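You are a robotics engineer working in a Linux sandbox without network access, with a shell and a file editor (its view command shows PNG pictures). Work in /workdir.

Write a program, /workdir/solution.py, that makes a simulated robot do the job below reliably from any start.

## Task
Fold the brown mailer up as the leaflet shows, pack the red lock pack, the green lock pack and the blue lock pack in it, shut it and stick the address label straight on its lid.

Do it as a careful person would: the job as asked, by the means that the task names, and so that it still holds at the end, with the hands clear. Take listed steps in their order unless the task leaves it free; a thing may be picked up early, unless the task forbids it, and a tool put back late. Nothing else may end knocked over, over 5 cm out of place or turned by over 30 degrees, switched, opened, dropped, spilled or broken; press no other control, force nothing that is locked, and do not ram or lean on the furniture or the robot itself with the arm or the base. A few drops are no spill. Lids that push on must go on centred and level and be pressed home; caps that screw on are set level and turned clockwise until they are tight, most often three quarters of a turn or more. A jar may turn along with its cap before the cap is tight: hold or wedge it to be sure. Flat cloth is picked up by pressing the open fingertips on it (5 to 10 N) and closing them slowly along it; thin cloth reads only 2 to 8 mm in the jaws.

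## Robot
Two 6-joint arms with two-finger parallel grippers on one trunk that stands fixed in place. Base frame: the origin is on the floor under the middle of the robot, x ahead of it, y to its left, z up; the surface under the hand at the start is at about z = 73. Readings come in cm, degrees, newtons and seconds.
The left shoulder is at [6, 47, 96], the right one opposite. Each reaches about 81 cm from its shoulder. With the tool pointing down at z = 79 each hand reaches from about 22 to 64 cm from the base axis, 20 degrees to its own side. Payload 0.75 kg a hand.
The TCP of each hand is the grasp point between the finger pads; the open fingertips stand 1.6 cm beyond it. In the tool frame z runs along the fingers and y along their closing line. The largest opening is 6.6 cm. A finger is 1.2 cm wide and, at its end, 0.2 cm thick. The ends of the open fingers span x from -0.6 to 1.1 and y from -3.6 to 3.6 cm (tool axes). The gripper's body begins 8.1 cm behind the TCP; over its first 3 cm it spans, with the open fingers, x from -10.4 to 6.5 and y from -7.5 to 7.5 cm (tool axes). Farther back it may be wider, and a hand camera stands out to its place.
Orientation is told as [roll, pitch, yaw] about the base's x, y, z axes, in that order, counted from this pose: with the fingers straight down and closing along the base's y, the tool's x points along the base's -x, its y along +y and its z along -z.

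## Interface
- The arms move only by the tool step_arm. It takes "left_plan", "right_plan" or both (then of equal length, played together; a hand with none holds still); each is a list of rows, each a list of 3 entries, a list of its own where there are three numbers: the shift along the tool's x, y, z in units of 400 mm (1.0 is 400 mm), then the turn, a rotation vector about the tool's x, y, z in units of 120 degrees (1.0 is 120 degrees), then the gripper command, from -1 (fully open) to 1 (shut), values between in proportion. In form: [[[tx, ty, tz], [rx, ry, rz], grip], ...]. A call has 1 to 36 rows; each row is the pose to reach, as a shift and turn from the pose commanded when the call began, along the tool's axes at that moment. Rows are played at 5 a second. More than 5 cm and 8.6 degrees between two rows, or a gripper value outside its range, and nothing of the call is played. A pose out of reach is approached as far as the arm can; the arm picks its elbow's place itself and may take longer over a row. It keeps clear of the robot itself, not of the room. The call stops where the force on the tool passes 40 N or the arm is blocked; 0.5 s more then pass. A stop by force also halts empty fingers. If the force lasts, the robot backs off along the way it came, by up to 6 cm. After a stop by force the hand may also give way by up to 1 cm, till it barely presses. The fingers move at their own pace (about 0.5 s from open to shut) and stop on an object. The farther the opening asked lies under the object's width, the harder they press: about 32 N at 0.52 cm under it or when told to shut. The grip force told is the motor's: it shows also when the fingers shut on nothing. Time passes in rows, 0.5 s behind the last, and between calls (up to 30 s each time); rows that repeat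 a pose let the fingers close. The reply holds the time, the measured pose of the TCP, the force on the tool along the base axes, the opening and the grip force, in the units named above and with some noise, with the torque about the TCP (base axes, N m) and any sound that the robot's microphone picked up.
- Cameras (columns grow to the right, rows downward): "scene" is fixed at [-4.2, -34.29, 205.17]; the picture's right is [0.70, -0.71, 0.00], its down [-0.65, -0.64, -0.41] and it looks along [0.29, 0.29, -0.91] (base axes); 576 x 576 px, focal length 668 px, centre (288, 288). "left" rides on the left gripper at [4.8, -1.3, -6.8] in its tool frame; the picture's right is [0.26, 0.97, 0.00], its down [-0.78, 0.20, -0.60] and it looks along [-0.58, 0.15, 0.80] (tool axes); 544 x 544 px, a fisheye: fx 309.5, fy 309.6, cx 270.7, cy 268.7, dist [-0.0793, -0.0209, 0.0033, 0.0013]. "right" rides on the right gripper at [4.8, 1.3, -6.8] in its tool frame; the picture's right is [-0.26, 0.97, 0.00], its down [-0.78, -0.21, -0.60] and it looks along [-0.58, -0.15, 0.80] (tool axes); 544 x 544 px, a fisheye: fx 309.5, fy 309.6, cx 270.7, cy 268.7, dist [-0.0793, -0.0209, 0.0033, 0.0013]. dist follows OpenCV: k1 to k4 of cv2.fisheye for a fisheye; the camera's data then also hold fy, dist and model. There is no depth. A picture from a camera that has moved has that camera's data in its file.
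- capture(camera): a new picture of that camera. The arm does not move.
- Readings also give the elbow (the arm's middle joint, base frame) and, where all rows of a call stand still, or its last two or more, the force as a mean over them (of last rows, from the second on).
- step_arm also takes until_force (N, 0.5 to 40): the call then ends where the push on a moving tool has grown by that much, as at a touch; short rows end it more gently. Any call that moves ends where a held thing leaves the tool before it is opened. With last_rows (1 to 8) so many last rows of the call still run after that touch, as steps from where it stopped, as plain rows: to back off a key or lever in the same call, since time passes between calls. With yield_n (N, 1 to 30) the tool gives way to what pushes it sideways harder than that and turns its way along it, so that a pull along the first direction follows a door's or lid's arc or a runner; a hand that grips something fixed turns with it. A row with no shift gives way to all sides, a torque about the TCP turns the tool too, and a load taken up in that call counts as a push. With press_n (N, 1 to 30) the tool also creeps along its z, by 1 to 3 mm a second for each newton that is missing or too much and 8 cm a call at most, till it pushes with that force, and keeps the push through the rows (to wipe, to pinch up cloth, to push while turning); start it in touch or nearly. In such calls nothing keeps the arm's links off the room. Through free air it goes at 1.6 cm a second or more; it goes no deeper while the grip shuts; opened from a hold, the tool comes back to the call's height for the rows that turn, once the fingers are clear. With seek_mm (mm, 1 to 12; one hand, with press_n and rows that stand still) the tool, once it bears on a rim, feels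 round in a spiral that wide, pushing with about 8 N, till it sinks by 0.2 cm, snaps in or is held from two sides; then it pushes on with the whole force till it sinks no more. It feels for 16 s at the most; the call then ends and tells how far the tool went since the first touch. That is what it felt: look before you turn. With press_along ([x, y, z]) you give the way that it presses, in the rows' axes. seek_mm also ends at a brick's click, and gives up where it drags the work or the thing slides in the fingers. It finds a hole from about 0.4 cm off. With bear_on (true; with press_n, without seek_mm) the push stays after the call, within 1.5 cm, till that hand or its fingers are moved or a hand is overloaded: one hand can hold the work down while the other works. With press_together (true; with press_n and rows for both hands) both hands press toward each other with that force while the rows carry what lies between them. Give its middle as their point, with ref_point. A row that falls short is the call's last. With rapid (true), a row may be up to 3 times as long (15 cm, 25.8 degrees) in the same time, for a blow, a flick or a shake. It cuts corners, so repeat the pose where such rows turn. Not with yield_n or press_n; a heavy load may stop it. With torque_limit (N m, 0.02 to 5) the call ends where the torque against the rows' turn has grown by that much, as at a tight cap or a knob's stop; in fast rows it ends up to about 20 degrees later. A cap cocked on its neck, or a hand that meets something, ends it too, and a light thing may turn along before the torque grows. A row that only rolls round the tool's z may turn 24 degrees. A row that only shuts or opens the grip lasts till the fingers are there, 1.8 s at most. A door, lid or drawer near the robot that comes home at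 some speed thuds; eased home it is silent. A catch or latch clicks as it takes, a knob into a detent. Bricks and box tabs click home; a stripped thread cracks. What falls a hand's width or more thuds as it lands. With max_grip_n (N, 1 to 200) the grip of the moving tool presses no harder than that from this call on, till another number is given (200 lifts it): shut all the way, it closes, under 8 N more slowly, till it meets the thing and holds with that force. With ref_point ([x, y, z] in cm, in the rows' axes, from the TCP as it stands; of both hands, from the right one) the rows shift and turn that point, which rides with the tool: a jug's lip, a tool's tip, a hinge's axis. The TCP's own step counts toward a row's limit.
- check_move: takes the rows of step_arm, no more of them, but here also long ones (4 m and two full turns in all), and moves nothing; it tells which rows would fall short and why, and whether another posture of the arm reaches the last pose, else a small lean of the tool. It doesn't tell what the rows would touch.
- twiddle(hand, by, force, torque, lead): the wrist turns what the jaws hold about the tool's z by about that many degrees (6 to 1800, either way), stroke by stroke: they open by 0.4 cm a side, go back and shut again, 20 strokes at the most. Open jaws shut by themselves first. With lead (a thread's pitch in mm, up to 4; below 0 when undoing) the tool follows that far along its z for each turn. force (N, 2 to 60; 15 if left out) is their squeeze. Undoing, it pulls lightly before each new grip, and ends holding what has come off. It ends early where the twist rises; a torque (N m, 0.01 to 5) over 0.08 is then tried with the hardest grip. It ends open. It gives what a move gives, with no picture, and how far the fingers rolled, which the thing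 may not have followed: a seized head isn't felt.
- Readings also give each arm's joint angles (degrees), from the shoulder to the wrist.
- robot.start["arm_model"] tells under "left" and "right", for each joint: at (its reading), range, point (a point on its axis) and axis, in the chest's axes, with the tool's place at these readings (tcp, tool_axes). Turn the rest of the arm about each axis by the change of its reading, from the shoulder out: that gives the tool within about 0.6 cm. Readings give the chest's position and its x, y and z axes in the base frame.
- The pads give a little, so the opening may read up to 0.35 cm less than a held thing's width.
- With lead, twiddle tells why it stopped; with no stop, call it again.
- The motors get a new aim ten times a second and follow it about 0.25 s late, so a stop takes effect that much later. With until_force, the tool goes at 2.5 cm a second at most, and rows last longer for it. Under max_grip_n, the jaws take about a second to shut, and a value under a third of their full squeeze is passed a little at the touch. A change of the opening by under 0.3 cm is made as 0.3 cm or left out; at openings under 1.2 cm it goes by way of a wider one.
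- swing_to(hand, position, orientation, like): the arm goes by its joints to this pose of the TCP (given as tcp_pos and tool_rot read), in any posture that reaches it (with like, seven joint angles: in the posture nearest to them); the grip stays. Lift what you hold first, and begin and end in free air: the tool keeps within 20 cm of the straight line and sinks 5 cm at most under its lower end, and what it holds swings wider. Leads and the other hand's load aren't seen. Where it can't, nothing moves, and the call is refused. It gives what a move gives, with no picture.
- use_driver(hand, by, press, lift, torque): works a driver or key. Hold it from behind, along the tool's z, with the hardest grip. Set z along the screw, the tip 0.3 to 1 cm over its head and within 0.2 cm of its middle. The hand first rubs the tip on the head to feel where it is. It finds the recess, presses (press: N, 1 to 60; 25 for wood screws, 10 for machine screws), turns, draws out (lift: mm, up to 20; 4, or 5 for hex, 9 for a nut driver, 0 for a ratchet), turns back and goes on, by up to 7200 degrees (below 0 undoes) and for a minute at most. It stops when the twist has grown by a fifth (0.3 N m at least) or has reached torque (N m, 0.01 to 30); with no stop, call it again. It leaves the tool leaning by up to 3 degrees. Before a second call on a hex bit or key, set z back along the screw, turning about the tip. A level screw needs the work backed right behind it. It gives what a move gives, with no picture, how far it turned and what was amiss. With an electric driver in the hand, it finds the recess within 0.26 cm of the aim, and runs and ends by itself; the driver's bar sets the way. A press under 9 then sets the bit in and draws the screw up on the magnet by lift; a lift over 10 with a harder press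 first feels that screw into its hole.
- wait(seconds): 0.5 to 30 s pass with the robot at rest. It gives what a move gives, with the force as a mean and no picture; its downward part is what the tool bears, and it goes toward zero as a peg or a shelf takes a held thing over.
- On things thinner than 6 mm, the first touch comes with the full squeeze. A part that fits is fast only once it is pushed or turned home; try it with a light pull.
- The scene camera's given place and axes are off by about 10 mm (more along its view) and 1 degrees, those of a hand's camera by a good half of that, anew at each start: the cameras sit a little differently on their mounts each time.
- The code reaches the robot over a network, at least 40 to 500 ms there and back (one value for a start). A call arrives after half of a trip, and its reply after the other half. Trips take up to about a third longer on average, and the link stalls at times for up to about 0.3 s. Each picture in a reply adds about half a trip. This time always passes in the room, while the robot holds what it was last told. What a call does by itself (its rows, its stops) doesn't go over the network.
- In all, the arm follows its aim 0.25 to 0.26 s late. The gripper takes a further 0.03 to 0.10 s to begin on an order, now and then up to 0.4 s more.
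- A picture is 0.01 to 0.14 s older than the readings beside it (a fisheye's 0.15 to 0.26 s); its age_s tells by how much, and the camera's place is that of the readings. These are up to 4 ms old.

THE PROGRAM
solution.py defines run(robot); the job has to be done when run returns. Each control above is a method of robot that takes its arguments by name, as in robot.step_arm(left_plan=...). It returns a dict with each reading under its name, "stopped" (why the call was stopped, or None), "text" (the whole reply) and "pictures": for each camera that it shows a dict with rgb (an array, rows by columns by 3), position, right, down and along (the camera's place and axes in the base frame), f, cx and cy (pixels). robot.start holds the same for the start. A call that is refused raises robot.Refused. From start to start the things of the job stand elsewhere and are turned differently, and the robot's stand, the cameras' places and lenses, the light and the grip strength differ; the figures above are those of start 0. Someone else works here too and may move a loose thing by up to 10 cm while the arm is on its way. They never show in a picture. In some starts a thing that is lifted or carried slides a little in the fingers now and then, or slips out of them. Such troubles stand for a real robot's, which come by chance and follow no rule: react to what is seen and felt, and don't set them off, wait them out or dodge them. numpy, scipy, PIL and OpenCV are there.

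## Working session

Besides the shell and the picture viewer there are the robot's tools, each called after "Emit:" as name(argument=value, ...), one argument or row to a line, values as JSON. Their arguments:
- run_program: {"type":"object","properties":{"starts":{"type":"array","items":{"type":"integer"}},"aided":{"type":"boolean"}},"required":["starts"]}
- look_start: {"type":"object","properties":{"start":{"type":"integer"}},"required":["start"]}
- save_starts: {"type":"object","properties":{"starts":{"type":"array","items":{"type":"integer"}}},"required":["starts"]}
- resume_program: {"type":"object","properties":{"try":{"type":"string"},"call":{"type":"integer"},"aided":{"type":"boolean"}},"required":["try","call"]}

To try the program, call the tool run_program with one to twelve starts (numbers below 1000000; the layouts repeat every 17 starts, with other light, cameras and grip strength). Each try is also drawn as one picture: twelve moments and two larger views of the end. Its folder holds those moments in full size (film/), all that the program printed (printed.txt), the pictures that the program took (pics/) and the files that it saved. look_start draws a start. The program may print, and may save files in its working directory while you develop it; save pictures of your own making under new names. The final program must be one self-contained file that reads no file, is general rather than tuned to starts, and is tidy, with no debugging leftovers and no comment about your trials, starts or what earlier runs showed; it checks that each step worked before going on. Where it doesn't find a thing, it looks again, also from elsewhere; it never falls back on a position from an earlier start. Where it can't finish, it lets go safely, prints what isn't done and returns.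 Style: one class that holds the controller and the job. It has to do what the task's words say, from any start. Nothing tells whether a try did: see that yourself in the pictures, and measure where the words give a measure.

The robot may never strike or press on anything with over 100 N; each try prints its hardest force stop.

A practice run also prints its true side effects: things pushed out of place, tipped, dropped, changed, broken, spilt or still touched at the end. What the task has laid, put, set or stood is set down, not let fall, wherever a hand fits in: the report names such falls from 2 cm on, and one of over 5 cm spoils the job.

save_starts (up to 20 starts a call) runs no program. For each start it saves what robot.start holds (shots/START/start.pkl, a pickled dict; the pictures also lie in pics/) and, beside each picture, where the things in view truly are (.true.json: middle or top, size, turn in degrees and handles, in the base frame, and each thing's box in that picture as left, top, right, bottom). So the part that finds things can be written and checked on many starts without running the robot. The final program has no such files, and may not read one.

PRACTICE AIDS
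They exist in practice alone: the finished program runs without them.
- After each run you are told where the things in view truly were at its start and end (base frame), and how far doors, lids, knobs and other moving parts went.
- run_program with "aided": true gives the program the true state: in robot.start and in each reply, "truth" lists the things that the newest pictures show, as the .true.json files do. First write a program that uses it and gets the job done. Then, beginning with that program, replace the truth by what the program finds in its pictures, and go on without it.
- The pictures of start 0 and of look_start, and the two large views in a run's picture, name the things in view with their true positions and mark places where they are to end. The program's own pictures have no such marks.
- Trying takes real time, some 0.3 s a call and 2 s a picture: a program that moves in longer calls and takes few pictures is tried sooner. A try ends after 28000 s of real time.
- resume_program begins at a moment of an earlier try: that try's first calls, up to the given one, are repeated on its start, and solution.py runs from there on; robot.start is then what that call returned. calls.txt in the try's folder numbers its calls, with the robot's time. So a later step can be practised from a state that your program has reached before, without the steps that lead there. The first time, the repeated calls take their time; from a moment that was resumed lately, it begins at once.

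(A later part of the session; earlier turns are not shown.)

```bash
cd /workdir && cat src/20_vision.py src/25_things.py
```

```text
    # ------------------------------------------------------------------ pictures

    @staticmethod
    def camera_pose(shot):
        axes = np.stack([shot['right'], shot['down'], shot['along']], 1)
        return frame(Rotation.from_matrix(axes).as_matrix(), shot['position'])

    def picture(self, hand):
        return self.develop(hand, self.robot.capture(camera=hand)['pictures'][hand])

    def develop(self, hand, shot):
        """A view: the picture, its camera's true pose, its colours and what the hands may hide."""
        joints = self.joints(hand, self.camera_pose(shot) @ inverse(self.mount[hand]))
        view = dict(hand=hand, joints=joints, lens=np.array(shot['dist']), rgb=shot['rgb'],
                    focus=np.array([shot['f'], shot['fy']]), centre=np.array([shot['cx'], shot['cy']]))
        self.place_camera(view)
        smooth = np.log(gaussian_filter(shot['rgb'].astype(np.float32), (0.8, 0.8, 0)) + 4)
        view['light'] = smooth.mean(-1)
        view['hidden'] = self.hidden_by_hands(view)
        tint = np.stack([smooth[..., 0] - smooth[..., 2], smooth[..., 0] - smooth[..., 1]], -1)
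        if hand not in self.grey:
            self.grey[hand] = self.table_tint(view, tint)
        warm, red = np.moveaxis(tint - self.grey[hand], -1, 0)
        view['warm'], view['red'] = warm, red
        view['card'] = (np.clip((warm - 0.08) / 0.24, 0, 1) * np.clip((0.62 * warm + 0.14 - red) / 0.08, 0, 1)
                        * np.clip((view['light'] - 2.9) / 0.3, 0, 1))
        return view

    def place_camera(self, view):
        hand = view['hand']
        view['pose'] = self.forward(hand, view['joints'] + self.offset[hand]) @ self.mount[hand] @ self.mount_error[hand]

    def table_tint(self, view, tint):
        """The colour cast of this camera, from the greyer part of what lies on the table."""
        spots = np.array([[x, y, TABLE] for x in range(20, 60) for y in range(-30, 30)])
        pixels = self.project(view, spots)
        clear = (self.sample(view['hidden'], pixels, 1) < 0.5) & (self.sample(view['light'], pixels) > 4.2)
        tints = np.stack([self.sample(tint[..., k], pixels[clear]) for k in range(2)], 1)
        return np.median(tints[tints[:, 0] < np.percentile(tints[:, 0], 10) + 0.15], axis=0)

    @staticmethod
    def project(view, points, pose=None):
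        seen = carry(inverse(view['pose'] if pose is None else pose), points)
        radius = np.hypot(seen[..., 0], seen[..., 1]) + 1e-9
        angle = np.arctan2(radius, seen[..., 2])
        near = np.minimum(angle, 1.3)
        bent = near * np.polyval(np.r_[view['lens'][::-1], 1], near * near) + angle - near
        return view['centre'] + view['focus'] * seen[..., :2] * (bent / radius)[..., None]

    @staticmethod
    def rays(view, pixels):
        """Directions in the base frame along which these pixels look."""
        flat = (np.asarray(pixels, float) - view['centre']) / view['focus']
        bent = np.linalg.norm(flat, axis=-1, keepdims=True) + 1e-9
        angles = np.linspace(0, 1.3, 200)
        angle = np.interp(bent, angles * np.polyval(np.r_[view['lens'][::-1], 1], angles ** 2), angles)
        return np.concatenate([flat / bent * np.sin(angle), np.cos(angle)], -1) @ view['pose'][:3, :3].T

    @staticmethod
    def sample(image, pixels, beyond=0.0):
        return map_coordinates(image, [pixels[..., 1], pixels[..., 0]], order=1, cval=beyond)

    @staticmethod
    def hand_blocks(width, body=True):
        """The corners of the convex blocks that make up a hand, in its tool frame."""
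        def block(*levels):
            return np.array([[x, y, z] for xs, ys, z in levels for x in xs for y in ys])

        blocks = []
        for s in (1, -1):
            tip = ((-0.3, 0.8), s * (width / 2 + np.array([0, 0.2])), 1.6)
            root = ((-2.7, 2.7), s * (width / 2 + np.array([0.4, 2.8])), -5.3)
            slide = ((-2.7, 2.7), s * (width / 2 + np.array([-1.0, 3.6])), -7.8)
            blocks += [block(tip, root), block(root, slide)]
        if body:
            blocks += [block(((-2.5, 2), (-7.6, 7.6), -7.8), ((-2.5, 2), (-7.6, 7.6), -10.6)),
                       block(((2, 6.6), (-3, 3), -6.8), ((2, 6.6), (-3, 3), -10.5)),
                       block(((-11.8, -2), (-2.4, 2.4), -9.2), ((-11.8, -2), (-2.4, 2.4), -14.3)),
                       block(((-3.5, 3.5), (-3.5, 3.5), -10.6), ((-3.5, 3.5), (-3.5, 3.5), -24))]
        return blocks

    def hidden_by_hands(self, view):
        """A mask of what the hands or the robot's platform may cover, and of the picture's dark rim."""
        hand, mask = view['hand'], np.zeros(view['rgb'].shape[:2], np.uint8)
        own = view['pose'] @ inverse(self.mount[hand] @ self.mount_error[hand])
        blocks = [carry(own, block) for block in self.hand_blocks(self.now[hand + '_width'], body=False)]
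        blocks += [carry(self.tool(OTHER[hand]), block) for block in self.hand_blocks(self.now[OTHER[hand] + '_width'])]
        blocks += [np.array([[x, y + dy, z] for x in (8, 18) for dy in (0, 10) for z in (77.5, 83.7)])
                   for y in range(-50, 50, 10)]
        shares = np.linspace(0, 1, 7)[:, None, None, None]
        for block in blocks:
            points = (block[:, None] * shares + block[None] * (1 - shares)).reshape(-1, 3)
            ahead = unit(carry(inverse(view['pose']), points))[:, 2] > 0.25
            if ahead.sum() > 2:
                cv2.fillConvexPoly(mask, cv2.convexHull(self.project(view, points[ahead]).astype(np.int32)), 1)
        rows, columns = np.indices(mask.shape)
        mask[np.hypot(columns - view['centre'][0], rows - view['centre'][1]) > 292] = 1
        return cv2.dilate(mask, np.ones((13, 13), np.uint8)).astype(np.float32)

    # ------------------------------------------------------------------ the mailer in pictures

    def prepare_blank(self):
        """A map of which panel lies where on the flat blank, and sample points along all outlines."""
        self.panel_map = np.full((1280, 1280), -1, np.int16)
        rim = []
        for index, (_, _, _, outline) in enumerate(PANELS.values()):
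            outline = np.array(outline, float)
            cv2.fillPoly(self.panel_map, [np.round((outline[:, ::-1] + 32) * 20).astype(np.int32)], index)
            for a, b in zip(outline, np.roll(outline, -1, 0)):
                length = np.linalg.norm(b - a)
                if length > 1.2:
                    rim += [[index, *(a + (b - a) * share / length), CARD / 2, *(b - a) / length, 0]
                            for share in np.linspace(0.4, length - 0.4, int(length / 0.55))]
        rim = np.array(rim)
        self.rings = [np.array([[*np.add(a, np.subtract(b, a) * share), CARD / 2] for a, b in zip(outline, outline[1:] + outline[:1])
                                for share in (0, 0.25, 0.5, 0.75)]) for *_, outline in PANELS.values()]
        self.rim_panel, self.rim_point, self.rim_along = rim[:, 0].astype(int), rim[:, 1:4], rim[:, 4:]

    @staticmethod
    def panel_poses(box, fold):
        """For each panel, the pose that takes the flat blank's coordinates to where it is."""
        poses = {'base': box}
        for name, (parent, crease, (x, y), _) in list(PANELS.items())[1:]:
            pivot, cross = np.array([x * crease, y * crease, CARD / 2]), np.array([[0, 0, -x], [0, 0, -y], [x, y, 0]])
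            rotation = np.eye(3) + sin(fold[name]) * cross + (1 - cos(fold[name])) * cross @ cross
            poses[name] = poses[parent] @ frame(rotation, pivot - rotation @ pivot)
        return np.array(list(poses.values()))

    def first_hit(self, poses, eye, directions):
        """For each ray, the index of the nearest panel that it meets (-1 for none) and how far off that is."""
        hit, depth = np.full(len(directions), -1), np.full(len(directions), np.inf)
        for index, pose in enumerate(poses):
            start, along = (eye - pose[:3, 3]) @ pose[:3, :3], directions @ pose[:3, :3]
            reach = (CARD / 2 - start[2]) / (along[:, 2] + 1e-9)
            cells = np.clip((start[:2] + reach[:, None] * along[:, :2] + 32) * 20 + 0.5, 0, 1279).astype(int)
            met = (self.panel_map[cells[:, 0], cells[:, 1]] == index) & (reach > 0) & (reach < depth)
            hit[met], depth[met] = index, reach[met]
        return hit, depth

    @staticmethod
    def placed(poses, panels, points):
        return np.einsum('nij,nj->ni', poses[panels, :3, :3], points) + poses[panels, :3, 3]

    def contour(self, view, poses):
        """The card's visible edges: panel, point on the blank, pixel, outward normal, and whether free of card behind."""
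        eye, panels = view['pose'][:3, 3], self.rim_panel
        points = self.placed(poses, panels, self.rim_point)
        along = np.einsum('nij,nj->ni', poses[panels, :3, :3], self.rim_along)
        sight = unit(points - eye)
        across = unit(np.cross(along, sight))
        (one, near), (two, far) = (self.first_hit(poses, eye, unit(sight + s * 0.013 * across)) for s in (1, -1))
        flip = one == panels
        across[flip] *= -1
        beyond, gap = np.where(flip, two, one), np.where(flip, far, near) - np.linalg.norm(points - eye, axis=1)
        normals = poses[:, :3, 2]
        flush = (beyond >= 0) & (np.abs((normals[panels] * normals[beyond]).sum(1)) > 0.93) & (np.abs(gap) < 1.0)
        keep = ((one == panels) != (two == panels)) & ~flush & (gap > -0.8)
        flat = self.rim_point + np.sign((normals[panels] * across).sum(1))[:, None] * [0, 0, CARD / 2]
        points = self.placed(poses, panels, flat)
        pixels = self.project(view, points)
        tangent = unit(self.project(view, points + 0.05 * along) - pixels)
        normal = tangent[:, ::-1] * [1, -1]
        normal *= np.sign(((self.project(view, points + 0.05 * across) - pixels) * normal).sum(1))[:, None]
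        keep &= self.sample(view['hidden'], pixels, 1) < 0.5
        return panels[keep], flat[keep], pixels[keep], normal[keep], beyond[keep] < 0

    def match_edges(self, view, poses, reach):
        """Where the picture shows each predicted edge, searched along its normal."""
        panels, flat, pixels, normal, free = self.contour(view, poses)
        steps = np.arange(-reach - 4, reach + 4.1, 0.5)
        line = pixels[:, None] + steps[:, None] * normal[:, None]
        card, light = self.sample(view['card'], line), self.sample(view['light'], line)
        covered = self.sample(view['hidden'], line, 1) > 0.5
        outline = 0.5 * (card[:, :-16] - card[:, 16:]) * 0.5 + 0.4 * (card[:, 4:-12] - card[:, 12:-4])
        outline += 0.35 * (card[:, 6:-10] - card[:, 10:-6])
        inner = np.minimum(np.abs(light[:, 6:-10] - light[:, 10:-6]) * 4, 1) * np.minimum(card[:, 2:-14], card[:, 14:-2])
        score = np.where(free[:, None], outline, inner) * ~covered[:, 8:-8]
        best = (score * (1 - 0.4 * (steps[8:-8] / reach) ** 2)).argmax(1)
        found = score[np.arange(len(best)), best] > np.where(free, 0.4, 0.25)
        return dict(panels=panels, flat=flat, normal=normal, free=free, found=found,
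                    pixels=pixels + steps[8:-8][best][:, None] * normal)

    def track(self, views, box, fold, loose=None, box_spread=3.0, camera_spread=(0.3, 0.08), reaches=(16, 10, 6, 4, 3)):
        """Fit the box's place, the loose creases (name: spread) and a small error of each camera to the edges.

        Gives the box, the creases, the cameras' poses and the last matches, with how far off each is.
        """
        loose = loose or {}
        spread = np.r_[box_spread * np.array([1, 1, 4]), list(loose.values()),
                       np.tile(np.repeat(camera_spread, 3), len(views))]

        def unpack(x):
            x = x * spread
            angles = {**fold, **{name: fold[name] + change for name, change in zip(loose, x[3:])}}
            errors = x[3 + len(loose):].reshape(-1, 6)
            cameras = [view['pose'] @ frame(turn(e[:3]), e[3:]) for view, e in zip(views, errors)]
            return box @ frame(turn([0, 0, x[2]]), [x[0], x[1], 0]), angles, cameras

        def misses(x):
            place, angles, cameras = unpack(x)
            poses = self.panel_poses(place, angles)
            return np.concatenate([((self.project(view, self.placed(poses, m['panels'], m['flat']), camera)
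                                     - m['pixels']) * m['normal']).sum(1)
                                   for view, camera, m in zip(views, cameras, matches)])

        x = np.zeros(len(spread))
        for reach in reaches:
            place, angles, cameras = unpack(x)
            poses = self.panel_poses(place, angles)
            matches = [self.match_edges({**view, 'pose': camera}, poses, reach) for view, camera in zip(views, cameras)]
            edges = {key: np.concatenate([m[key] for m in matches]) for key in ('panels', 'free', 'found')}
            miss = misses(x)
            slope = np.stack([(misses(x + 1e-3 * step) - miss) * 1e3 for step in np.eye(len(x))], 1)
            scale, step = max(1.0, reach / 4), np.zeros(len(x))
            for _ in range(8):
                weight = edges['found'] * np.where(edges['free'], 1, 0.4) / (1 + ((miss + slope @ step) / scale) ** 2)
                weighted = slope.T * weight / (3 * scale) ** 2
                step = -np.linalg.solve(weighted @ slope + np.eye(len(x)), weighted @ miss + x)
            x = x + step
        edges['miss'] = np.abs(misses(x))
        edges['good'] = edges['found'] & (edges['miss'] < 2)
        return (*unpack(x), edges)

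    def search(self, views, fold, around, span, turns, grain):
        """The place of the box, within a span of a guess, that best covers the brown in the views."""
        poses, probes = self.panel_poses(around, fold), []
        for view in views:
            panels, flat, pixels, normal, free = self.contour({**view, 'hidden': 0 * view['hidden']}, poses)
            take = np.flatnonzero(free)[::max(1, free.sum() // 70)]
            points = self.placed(poses, panels[take], flat[take])
            depth = np.linalg.norm(points - view['pose'][:3, 3], axis=1, keepdims=True)
            outward = unit(self.rays(view, pixels[take] + 2 * normal[take]) - self.rays(view, pixels[take]))
            inside, outside = (carry(inverse(around), points + s * outward * (0.6 * grain + 0.01 * depth)) for s in (-1, 1))
            evidence = np.where(view['hidden'] > 0.5, 0, 2 * view['card'] - 1)
            probes.append((view, gaussian_filter(evidence, 2), inside, outside))
        steps = np.arange(-span, span + 0.01, grain)
        shifts = np.array([[x, y, 0] for x in steps for y in steps])
        best, most = around, -np.inf
        for yaw in turns:
            turned, score = around @ frame(turn([0, 0, yaw])), 0
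            for view, evidence, inside, outside in probes:
                card, clear = (self.sample(evidence, self.project(view, carry(turned, points) + shifts[:, None]))
                               for points in (inside, outside))
                score = score + (card + np.minimum(card, -clear)).sum(1)
            if score.max() > most:
                best, most = frame(None, shifts[score.argmax()]) @ turned, score.max()
        return best

    def cover(self, views, box, fold):
        """How many more brown pixels than others the mailer would cover in these views."""
        points = [carry(pose, ring) for pose, ring in zip(self.panel_poses(box, fold), self.rings)]
        ends, total = np.cumsum([len(ring) for ring in self.rings])[:-1], 0.0
        for view in views:
            mask = np.zeros(view['card'].shape, np.uint8)
            for ring in np.split(np.round(self.project(view, np.concatenate(points)) * 4).astype(np.int32), ends):
                cv2.fillPoly(mask, [ring], 1, shift=2)
            total += ((2 * view['card'] - 1) * (1 - view['hidden']))[mask > 0].sum()
        return total

    def scan(self, views, box, fold, name, span):
        """The angle of a crease, within a span of the expected one, that suits the views best."""
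        moving = [NAMES.index(name)]
        for index, (parent, *_) in enumerate(PANELS.values()):
            moving += [index] * (parent in [NAMES[other] for other in moving])

        def score(angle):
            angles = {**fold, name: angle}
            matches = [self.match_edges(view, self.panel_poses(box, angles), 3) for view in views]
            edges = sum((m['found'][np.isin(m['panels'], moving)] - 0.45).sum() for m in matches)
            return self.cover(views, box, angles) + 60 * edges - 4 * abs(angle - fold[name])

        return max([fold[name], *(angle for angle in range(-55, 126, 5) if abs(angle - fold[name]) <= span)], key=score)

    # ------------------------------------------------------------------ calibration

    def calibrate(self):
        """Find the flat blank, and from views of it the joints' offsets and the cameras' seats."""
        stations = (([33, 17, 92], [0, 10, 0]), ([31, 14, 85], [0, 0, -45]), ([32, 13, 85], [32, 0, 0]),
                    ([33, 17, 85], [25, 0, 90]), ([31, 18, 85], [0, 0, 75]))
        views = []
        for point, angles in stations:
            self.move(**{hand: self.tip(hand, np.subtract(point, TABLE * UP), angles, OPEN, place=FLOOR)
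                         for hand in SIDE}, pace=4.0, rest=2)
            views += [self.picture(hand) for hand in SIDE]
        if not self.adjust(views):
            raise Failed('the flat mailer was not found')
        return views

    def see_fingertips(self, views):
        """The pixels of the open fingers' outermost corners, which stay dark in all views of one hand."""
        light = np.max([view['light'] for view in views], 0)
        expected, found = self.project(views[0], TIPS, self.mount[views[0]['hand']]), []
        for pixel, other in zip(expected, expected[::-1]):
            x, y = np.round(pixel).astype(int) - 40
            patch = light[y:y + 90, x:x + 80]
            parts = cv2.connectedComponents((patch < np.percentile(patch, [4, 70]).mean()).astype(np.uint8))[1]
            finger = np.argwhere(parts == np.bincount(parts[-1], minlength=2)[1:].argmax() + 1)[:, ::-1] + [x, y]
            reach = finger @ [0.6 * np.sign(other[0] - pixel[0]), -1]
            found.append(finger[reach > reach.max() - 1].mean(0) if len(finger) else pixel)
        return np.array(found)

    def sight_blank(self, view, span):
        """The camera's pose in the box frame, from a view of the flat blank; None if its edges don't fit."""
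        start = self.search([view], self.fold, self.box, span, np.arange(-3, 3.1) * span, span / 4)
        _, _, (camera,), edges = self.track([view], start, self.fold, box_spread=1e-3, camera_spread=(span, span / 3),
                                            reaches=(24, 20, 14, 9, 6, 4, 3))
        return inverse(start) @ camera if edges['good'].sum() > max(40, 0.4 * len(edges['good'])) else None

    def adjust(self, views):
        """Fit the joints' offsets, the cameras' seats and the blank's place to these views; whether they agree."""
        own = {hand: [view for view in views if view['hand'] == hand] for hand in SIDE}
        tips = {hand: self.see_fingertips(own[hand]) for hand in SIDE}
        spread = np.tile([1.2, 1.2, 1.5, 2.5, 2.5, 2.5, 0.6, 0.6, 0.6, 0.4, 0.4, 0.7], 2)

        def misses(x):
            self.box, found = on_table(*x[:3]), []
            for hand, values in zip(SIDE, x[3:].reshape(2, 12)):
                self.offset[hand], self.mount_error[hand] = values[:6], frame(turn(values[6:9]), values[9:])
                found += [*(self.project(own[hand][0], TIPS, self.mount[hand] @ self.mount_error[hand]) - tips[hand]).ravel() / 2]
            for view in views:
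                self.place_camera(view)
            for view, seen in sightings:
                error = view['pose'] @ inverse(self.box @ seen)
                below = np.r_[view['pose'][:2, 3] + 6 * view['pose'][:2, 2], TABLE]
                found += [*(carry(error, below) - below) / 0.1, *turn_of(error[:3, :3]) / 0.4]
            return np.r_[x[3:] / spread, found]

        sightings = []
        x = least_squares(misses, np.zeros(27)).x
        misses(x)
        box = self.search(views[:2], self.fold, on_table(28, 0, 5), 18, range(-48, 49, 6), 2.0)
        x[:3] = *box[:2, 3], heading(box)
        for span in (3, 1.5):
            misses(x)
            sightings = [(view, seen) for view in views for seen in [self.sight_blank(view, span)] if seen is not None]
            for loss in ('linear', 'soft_l1'):
                x = least_squares(misses, x, loss=loss, f_scale=1.5).x
        errors = np.linalg.norm(misses(x)[32:].reshape(-1, 6), axis=1)
        say('   calibrated',misses(x)[24:32].round(1),errors.round(1),self.offset,{h:m[:3,3] for h,m in self.mount_error.items()})
        return all(sum(view['hand'] == hand and error < 5 for (view, _), error in zip(sightings, errors)) >= 4
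                   for hand in SIDE)

    # ------------------------------------------------------------------ packs and label in pictures

    @staticmethod
    def paint(view, colour):
        """Where the picture shows a pack's colour."""
        warm, red = view['warm'], view['red']
        mask = {'red': (red > 0.7) & (warm > 0.7), 'green': (red < -0.4) & (warm - red > 0.1),
                'blue': (warm < -0.55) & (warm - red < -0.25)}[colour]
        mask = (mask & (view['hidden'] < 0.5) & (view['light'] > 2.6)).astype(np.uint8)
        return cv2.morphologyEx(mask, cv2.MORPH_OPEN, np.ones((2, 2), np.uint8), anchor=(0, 0)) & mask

    def on_level(self, view, pixels, height):
        """The points that these pixels show, if they lie this high over the table."""
        eye, rays = view['pose'][:3, 3], self.rays(view, pixels)
        return eye + rays * ((TABLE + height - eye[2]) / np.minimum(rays[..., 2:], -1e-3))

    def see_pack(self, view, colour, level=0.0):
        """A pack's pose from its outline and how well that is seen, or None."""
        pixels = np.argwhere(self.paint(view, colour))[:, ::-1]
        spots = self.on_level(view, pixels, level + 1.5)
        near = (spots[:, 0] > 14) & (spots[:, 0] < 72) & (spots[:, 1] > -28) & (spots[:, 1] < 44)
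        pixels, spots, found = pixels[near], spots[near], []
        while len(pixels) > 40 and len(found) < 3:
            part = np.linalg.norm(spots - np.median(spots[np.linalg.norm(spots - spots[0], axis=1) < 9], 0), axis=1) < 7
            part[0] = True
            if part.sum() > 40:
                found.append(self.fit_pack(view, pixels[part], spots[part].mean(0), level))
            pixels, spots = pixels[~part], spots[~part]
        return max((sight for sight in found if sight[1] > 0), key=lambda sight: sight[1], default=None)

    def fit_pack(self, view, pixels, middle, level):
        def filled(points):
            hull = cv2.convexHull(np.round(points * 8).astype(np.int32))
            return cv2.fillConvexPoly(np.zeros(view['hidden'].shape, np.uint8), hull, 1, shift=3)

        def pose(x):
            return frame(turn([0, 0, x[2]]), [x[0], x[1], TABLE + level])

        def outline(x):
            return self.project(view, carry(pose(x), corners(PACK)))

        seen, clear = filled(pixels), view['hidden'] < 0.5
        rim = np.argwhere(seen > cv2.erode(seen, np.ones((3, 3), np.uint8)))[::2, ::-1]
        free = self.sample(cv2.dilate(view['hidden'], np.ones((7, 7), np.uint8)), rim) < 0.5

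        def misses(x):
            miss = outside(outline(x), rim)
            return np.r_[np.where(free, miss, np.maximum(miss, 0)), 0.3 * (x[:2] - middle[:2])]

        x = min((least_squares(misses, [*middle[:2], yaw], loss='soft_l1', x_scale=[1, 1, 15], max_nfev=20)
                 for yaw in (0, 60, 120)), key=lambda fit: fit.cost).x
        model = filled(outline(x))
        overlap = (seen & model)[clear].sum() / max(1, (seen | model)[clear].sum())
        shown = model[clear].sum() / max(1, model.sum())
        return pose(x), (overlap > 0.78 and shown > 0.5) * overlap * shown ** 3 * np.sqrt(model.sum())

    def see_packs(self, views, colours=COLOURS):
        """Note the best sighting of each pack in these views; gives the colours that were seen."""
        seen = []
        for colour in colours:
            sights = [sight for sight in (self.see_pack(view, colour) for view in views) if sight]
            if sights:
                self.packs[colour] = max(sights, key=lambda sight: sight[1])[0]
                seen.append(colour)
        return seen

    def spot_label(self, view):
        """Roughly where a view shows the white label on the dark top of its feeder, or None."""
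        xs, ys = np.arange(10, 70, 0.25), np.arange(-62, -12, 0.25)
        grid = np.stack(np.meshgrid(xs, ys, TABLE + FEEDER[2], indexing='ij'), -1)[:, :, 0]
        pixels = self.project(view, grid)
        light = np.where(self.sample(view['hidden'], pixels, 1) > 0.5, np.nan, self.sample(view['light'], pixels))
        light = light.astype(np.float32)
        sides = [[(x, s * 2.6, x, s * 4.2) for x in np.linspace(-1, 4, 6)] for s in (1, -1)]
        sides += [[(4.0, y, x, y) for y in (-2.2, 0, 2.2) for x in (5.5, 8)],
                  [(x, y, 5.5, y) for x in (-4.1, -1.5) for y in (-2.6, 0, 2.6)]]
        best, most = None, 0.45
        for yaw in range(-75, 76, 5):
            def at(x, y):
                a, b = np.round(4 * turn([0, 0, yaw])[:2, :2] @ [x, y]).astype(int) + 40
                return light[a:a + len(xs) - 80, b:b + len(ys) - 80]

            score = np.min([np.mean([np.minimum(at(*p[:2]) - at(*p[2:]), 1.5) for p in side], 0) for side in sides], 0)
            score = gaussian_filter(np.nan_to_num(score), 1)
            if score.max() > most:
                a, b = np.unravel_index(score.argmax(), score.shape)
                best, most = frame(turn([0, 0, yaw]), grid[a + 40, b + 40]), score.max()
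        return best

    def fit_label(self, view, pose, spread, reaches=(12, 8, 5, 3)):
        """Fit the label's pose to its edges (spread: how unsure its turn and shift are); None if they don't show."""
        ends = LABEL / 2 * [[1, 1, 0], [-1, 1, 0], [-1, -1, 0], [1, -1, 0], [1, 1, 0]]
        rim = np.concatenate([np.linspace(a, b, 17)[1:-1] for a, b in zip(ends, ends[1:])])
        outward = np.repeat([[0, 1, 0], [-1, 0, 0], [0, -1, 0], [1, 0, 0]], 15, 0)

        def moved(x):
            return pose @ frame(turn(x[:3] * spread[:3]), x[3:] * spread[3:])

        def misses(x):
            miss = ((self.project(view, carry(moved(x), rim)) - edge) * normal).sum(1)
            return np.r_[miss * found / scale, x]

        x, spread = np.zeros(6), np.array(spread, float)
        for reach in reaches:
            pixels, ahead, beside = (self.project(view, carry(moved(x), rim + 0.1 * step))
                                     for step in (0, np.cross(UP, outward), outward))
            normal = unit(ahead - pixels)[:, ::-1] * [1, -1]
            normal *= np.sign(((beside - pixels) * normal).sum(1))[:, None]
            steps = np.arange(-reach - 3, reach + 3.1, 0.5)
            line = pixels[:, None] + steps[:, None] * normal[:, None]
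            white = self.sample(view['light'], line) - 0.7 * self.sample(view['card'], line)
            drop = np.minimum(white[:, :-12] - white[:, 12:], white[:, 3:-9] - white[:, 9:-3])
            drop *= (white[:, :-12] > np.percentile(white[:, 0], 75) - 0.45) * (self.sample(view['hidden'], line, 1) < 0.5)[:, 6:-6]
            best = (drop * (1 - 0.4 * (steps[6:-6] / reach) ** 2)).argmax(1)
            edge, found = pixels + steps[6:-6][best][:, None] * normal, drop[np.arange(len(rim)), best] > 0.1
            scale = max(1.0, reach / 4)
            x = least_squares(misses, x, loss='cauchy').x
        good = (found & (np.abs(misses(x)[:-6]) < 1.5)).reshape(4, 15).sum(1)
        return moved(x) if good.sum() >= 22 and min(good[0], good[2], max(good[1], good[3])) >= 4 else None
```

```bash
cd /workdir && cat src/30_hands.py src/40_packs.py
```

```text
    # ------------------------------------------------------------------ common moves

    def home(self, hand):
        """Beside and above the mailer, with all of it in the hand camera's view."""
        return self.tip(hand, [2, 18, 20], [25, 0, 80], OPEN, place=on_table(max(31, self.box[0, 3]), self.line, 0))

    def park(self, *hands):
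        self.move(**{hand: self.home(hand) for hand in hands or SIDE}, pace=4.0, rest=1)

    def rise(self, hand, height=4.0, width=None):
        self.move(**{hand: self.shifted(hand, height * UP, width)}, touching=True)

    def strain(self, hand, pose):
        """How far a pose lies out of the arm's easy reach or too near the platform, in cm."""
        joints = self.solve(hand, pose)
        distance, angle = apart(self.forward(hand, joints), pose)
        x, _, z = carry(pose, np.concatenate(self.hand_blocks(OPEN))).T
        cramped = np.maximum([22 - joints[2], 22 - joints[4], abs(joints[5]) - 160], 0).sum() / 10
        return distance + angle / 5 + cramped + max(0, np.minimum(20.3 - x, 86 - z).max())

    def feeder_gap(self, pose):
        """How far an open hand at this pose keeps from the label's feeder."""
        shares = np.linspace(0, 1, 5)[:, None, None, None]
        points = np.concatenate([(block[:, None] * shares + block[None] * (1 - shares)).reshape(-1, 3)
                                 for block in self.hand_blocks(OPEN)])
        x, y, z = carry(inverse(self.label) @ pose, points).T
        return np.max([np.abs(x - 2.7) - 7.2, np.abs(y) - 6, z], 0).min()

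    def look(self, hands=SIDE, loose=None, span=4, views=None):
        """Follow the box and its loose creases (name: how far off it may be) in new pictures; gives the matched edges."""
        loose = loose or {}
        for wide in (False, True, True):
            views, box, fold = views or [self.picture(hand) for hand in hands], self.box, dict(self.fold)
            for reach, grain in [(12, 2.0)] * wide + [(span, 1.0)] * (span > 0):
                box = self.search(views, fold, box, reach, np.arange(-2, 2.1, 0.5 / grain) * reach * grain, grain)
                for name in loose:
                    fold[name] = self.scan(views, box, fold, name, loose[name]) if loose[name] > 9 else fold[name]
            box, fold, _, edges = self.track(views, box, fold, {name: min(span, 12) for name, span in loose.items()})
            if edges['good'][edges['free']].mean() > 0.55:
                self.box, self.fold = box, fold
                return edges
            say('   poor look',edges['good'][edges['free']].mean())
            if wide:
                self.park(*hands)
                views = None
        raise Failed('the mailer was lost from sight')

    def near(self, place, distance, angle):
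        """Whether the box is this near to a place."""
        return np.max(np.divide(apart(self.box, place), [distance, angle])) < 1

    def hold(self, hand, point, angles, press=16, above=5.0):
        """Press the card on the table with the shut fingertips."""
        self.move(**{hand: [self.tip(hand, [*point, z], angles) for z in (above, 1.2)]})
        self.move(**{hand: [self.tip(hand, [*point, CARD], angles, force=-force * UP) for force in (0, press)]},
                  pace=1.0, touching=True)

    def clamp(self, hand, point=(0.5, 20), width=OPEN, press=20):
        """Press this hand's side wall on the table with both open fingertips, so that the blank cannot turn."""
        def at(tilt, height, force=0):
            return self.tip(hand, [*point, height], [10, tilt, -90], width, force=-force * UP)

        self.move(**{hand: [at(4, 6), at(4, 1.5)]})
        heights = []
        for tilt in (4, -4):
            self.move(**{hand: [at(tilt, 0.55), at(tilt, 0.55, 10)]}, pace=1.0, touching=True)
            heights.append(min(self.tip_at(hand, finger)[2] for finger in (-1, 1)))
        tilt = np.clip(np.degrees((heights[1] - heights[0]) / (width + 0.2)), -3, 3)
        self.move(**{hand: at(tilt, np.mean(heights), press)}, touching=True)
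        say('   clamp',hand,np.round(heights,2),round(tilt,1),[round(self.tip_at(hand,f)[2],2) for f in (1,-1)],self.now[hand+'_contact_force'],self.now[hand+'_torque'])

    def unhold(self, hand, shift=(0, 0, 5)):
        self.move(**{hand: [self.shifted(hand, 0.3 * UP), self.shifted(hand, shift)]}, touching=True)

    def drag(self, goal, spot):
        """Slide the flat blank to a place under one fingertip of each hand."""
        start, ways = self.box, {}
        self.move(**{hand: [self.tip(hand, [*spot, z], [0, 0, 0]) for z in (6, 1.2)] for hand in SIDE})
        for hand in SIDE:
            poses = [self.tip(hand, [*spot, CARD], [0, 0, 0], place=between(start, goal, share))[0]
                     for share in (0, 0, 0, 0.33, 0.67, 1)]
            along = unit(poses[-1][:3, 3] - poses[0][:3, 3])
            ways[hand] = [(pose, 0.0, force) for pose, force in zip(poses, [0 * UP, -12 * UP] + [5 * along - 12 * UP] * 4)]
        self.move(**ways, pace=1.2, touching=True)
        self.box = goal
        self.move(**{hand: [self.shifted(hand, z * UP) for z in (0.5, 6)] for hand in SIDE}, touching=True)

    def bring(self, x, spot, within=0.7):
        """Slide the mailer square in front of the robot, this far ahead."""
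        goal = on_table(x, self.line, 0)
        for _ in range(5):
            if self.near(goal, within, 3 * within):
                return
            self.drag(goal, spot)
            self.park()
            self.look()
        raise Failed('the mailer could not be brought into place')

    # ------------------------------------------------------------------ handling the packs

    def pack_grasp(self, pack, yaw, pitch, height=0.0, width=OPEN):
        return self.tip('left', [0, 0, 0.7 + height], [0, pitch, yaw], width, place=pack)

    def choose_grasp(self, pack, goals):
        """The grasp (yaw, pitch) and the first of the goals that the left hand reaches with it."""
        def cost(place, yaw, pitch):
            pose = self.pack_grasp(place, yaw, pitch)[0]
            x, y, z = carry(pose, np.concatenate(self.hand_blocks(OPEN))).T
            leaflet = np.minimum(x - 60 - 0.3 * (z - TABLE), min(27, place[1, 3]) - y).max()
            along, across, ahead = carry(inverse(lid), np.stack([x, y, z], 1)).T
            behind = np.min([along - 12, 30 - along, 14 - np.abs(across), 0.5 - ahead], 0).max()
            return self.strain('left', pose) + 0.3 * max(0, leaflet) + 0.3 * max(0, behind)

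        lid = self.panel_poses(self.box, self.fold)[NAMES.index('lid')]
        grasps = [(yaw, pitch) for pitch in (0, 12, -12, 25, -25, 35, -35) for yaw in (0, 180)]
        costs = {grasp: cost(pack, *grasp) + abs(grasp[1]) / 200 for grasp in grasps}
        options = []
        for goal in goals:
            for grasp in sorted(grasps, key=costs.get)[:6]:
                options.append((costs[grasp] + cost(goal, *grasp), grasp, goal))
                if options[-1][0] < 0.3:
                    return options[-1][1:]
        return min(options, key=lambda option: option[0])[1:]

    def draw_out(self, colour):
        """Slide a pack that the jaws cannot get at toward the middle of the arm's reach, under the shut fingertips."""
        def at(point, angles, force=(0, 0, 0)):
            return self.tip('left', point, angles, place=FLOOR, force=force)

        top = self.packs[colour][:3, 3] + (PACK[2] - TABLE) * UP
        way = np.array([np.sign(42 - top[0]), 0, 0])
        angles = min(([0, ahead, spin] for spin in (0, 90) for ahead in (-15, 15, -25, 25, -35, 35)),
                     key=lambda angles: round(self.strain('left', at(top, angles)[0]), 1))
        self.move(left=[at(top + z * UP, angles) for z in (8, 1)])
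        self.move(left=[at(top, angles), at(top, angles, -8 * UP), at(top + 6.5 * way, angles, 3 * way - 8 * UP)],
                  pace=1.0, touching=True)
        self.unhold('left', 8 * UP)
        self.find_packs([colour])

    def pick(self, colour, goals):
        """Take up a pack so that it can be set on one of the goals; gives the grasp and that goal."""
        for _ in range(6):
            grasp, goal = self.choose_grasp(self.packs[colour], goals)
            before = self.packs[colour]
            if self.strain('left', self.pack_grasp(before, *grasp)[0]) > 0.6:
                self.draw_out(colour)
                continue
            self.move(left=self.pack_grasp(before, *grasp, 8), pace=4.0, rest=2)
            sight = self.see_pack(self.picture('left'), colour, before[2, 3] - TABLE)
            if sight is None:
                self.find_packs([colour])
                continue
            pack = sight[0] if sight[0][:3, 0] @ before[:3, 0] > 0 else sight[0] @ frame(turn([0, 0, 180]))
            self.packs[colour] = pack
            if np.max(np.divide(apart(pack, before), [2, 15])) > 1:
                continue
            self.go(left=self.pack_grasp(pack, *grasp, 2.2))
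            self.move(left=self.pack_grasp(pack, *grasp), pace=1.5)
            self.grip('left', 3.5)
            held = abs(self.now['left_width'] - PACK[1]) < 0.6
            if held and self.move(left=self.pack_grasp(pack, *grasp, 3, 3.5), touching=True):
                return grasp, goal
            self.grip('left', OPEN)
            self.rise('left', 6)
        raise Failed(f'the {colour} pack could not be picked up')

    def set_down(self, colour, grasp, goal, way=(), width=OPEN):
        """Carry the held pack by way of some places, lower it on its goal and let go; whether it was held till then."""
        def held():
            return self.now['left_width'] > PACK[1] - 0.6

        way = [self.pack_grasp(place, *grasp, 0, 3.5) for place in way] + [self.pack_grasp(goal, *grasp, 2.6, 3.5)]
        for _ in range(2):
            if self.go(left=way) or not held():
                break
            way = way[-1:]
        done = held()
        if done:
            self.move(left=self.pack_grasp(goal, *grasp, -0.1, 3.5), pace=1.0, touching=True)
            done, self.packs[colour] = held(), goal
        self.grip('left', width)
        self.rise('left', 7)
        return done

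    def find_packs(self, colours=COLOURS):
        """Look over the table with the left hand till these packs have been seen."""
        missing = list(colours)
        for point, angles in (([38, 20, 20], [0, 10, 0]), ([50, 18, 18], [0, 15, 0]), ([30, 24, 16], [0, 0, 0]),
                              ([44, 24, 20], [10, -3, 70]), ([36, 4, 24], [10, 10, 0])):
            self.move(left=self.tip('left', point, angles, OPEN, place=FLOOR), pace=4.0, rest=2)
            seen = self.see_packs([self.picture('left')], missing)
            missing = [colour for colour in missing if colour not in seen]
            if not missing:
                return
        raise Failed(f'the {missing[0]} pack was not found')

    def clearance(self, place, zones, colour):
        """The gap between a pack at this place and the zones, and that between its grasp and the other packs."""
        rim = carry(place, [[x, y, 0] for x in np.linspace(-3.6, 3.6, 5) for y in (-2.4, 0, 2.4)])
        wide = np.r_[rim, carry(place, [[x, y, 0] for x in (-1.2, 1.2) for y in (-4.0, 4.0)])]
        others = [carry(pack, corners(PACK + [0, 1.5, 0])) for name, pack in self.packs.items() if name != colour]
        return (min(outside(zone, rim).min() for zone in zones),
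                min(outside(other, wide).min() for other in others))

    def parking_spots(self, colour, zones):
        """Places for a pack outside the zones, the farthest into the table's far left corner first."""
        spots = []
        for yaw in (0, 90):
            depth = PACK[yaw // 90] / 2
            for x in np.arange(59.5 - depth, 24, -1.0):
                for y in np.arange(self.leftmost, -5, -1.0):
                    spot = on_table(x, y, yaw)
                    if min(self.clearance(spot, zones, colour)) > 0.2:
                        spots.append(spot)
        spots.sort(key=lambda spot: -spot[1, 3] - 0.5 * spot[0, 3])
        piles = [frame(None, PACK[2] * UP) @ pack for name, pack in self.packs.items()
                 if name != colour and self.clearance(pack, zones, name)[0] > -0.5 and not self.covered(name)]
        return [spot @ frame(turn([0, 0, yaw])) for spot in spots[:8] or piles for yaw in (0, 180)]

    def covered(self, colour):
        """The pack that lies on this one, if any."""
        gaps = {name: pack[:3, 3] - self.packs[colour][:3, 3] for name, pack in self.packs.items()}
        return next((name for name, gap in gaps.items() if gap[2] > 1 and np.hypot(*gap[:2]) < 5), None)

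    def put_aside(self, colour, spots):
        if not spots:
            raise Failed(f'there is no room to put the {colour} pack aside')
        if not self.set_down(colour, *self.pick(colour, spots)):
            self.find_packs([colour])

    def make_room(self, zones):
        """Carry the packs that lie in these zones to free places."""
        for _ in range(8):
            crowding = [colour for colour in COLOURS if self.clearance(self.packs[colour], zones, colour)[0] < -0.5]
            if not crowding:
                return
            colour = max(crowding, key=lambda name: self.packs[name][0, 3])
            self.put_aside(colour, self.parking_spots(colour, zones))
        raise Failed('the packs could not be put aside')

    def work_zones(self):
        """What the blank and the hands sweep while it is folded."""
        return [np.array([[x, y] for x in xs for y in (-40, self.line + reach)])
                for xs, reach in (((10, 51.5), 24.5), ((22, 50.5), 33), ((10, 58), 9))]

    def pack_in(self, colour, point):
        """Carry a pack round the open lid and set it on this point in the box."""
        def beside(x, height):
            return self.box @ frame(turn([-15, 0, 0]), [x, 22, height]) @ frame(spot[:3, :3])

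        for _ in range(4):
            box = self.box
            past = np.clip((inverse(box) @ self.packs[colour])[0, 3] - 6, 0, 19)
            self.move(left=[self.tip('left', [x, 23, 11], [15, -10, 0], OPEN) for x in (0, past)], pace=4.0)
            cover = self.covered(colour)
            if cover:
                self.put_aside(cover, self.parking_spots(cover, [carry(box, corners([37, 40, 0]))]))
            grasp, goal = self.pick(colour, [box @ frame(turn([0, 0, yaw]), point) for yaw in (0, 180)])
            spot = inverse(box) @ goal
            self.look(['right'])
            self.box = box if self.near(box, 0.8, 2.5) else self.box
            goal = self.box @ spot
            way = [beside(past, 5), beside(0, 5), beside(0, 8.5), frame(None, (8.5 - point[2]) * UP) @ goal]
            if not self.set_down(colour, grasp, goal, way, 5.6):
                self.move(left=[self.shifted('left', 4 * UP), self.pack_grasp(way[-1], *grasp, 1)])
            self.play([{'left': (self.sent['left'], OPEN)}] * 2)
            sight = self.see_pack(self.picture('left'), colour, point[2])
            say('  in', None if sight is None else ((inverse(self.box) @ sight[0])[:3, 3], heading(inverse(self.box) @ sight[0])))
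            self.move(left=[self.pack_grasp(place, *grasp, 1) for place in way[:1:-1]], pace=4.0)
            if sight and (np.abs(carry(inverse(self.box) @ sight[0], corners(PACK))[:, :2] - [1, 0]) < [5.4, 6.8]).all():
                self.packs[colour] = sight[0]
                return
            self.find_packs([colour])
        raise Failed(f'the {colour} pack could not be put in the box')
```

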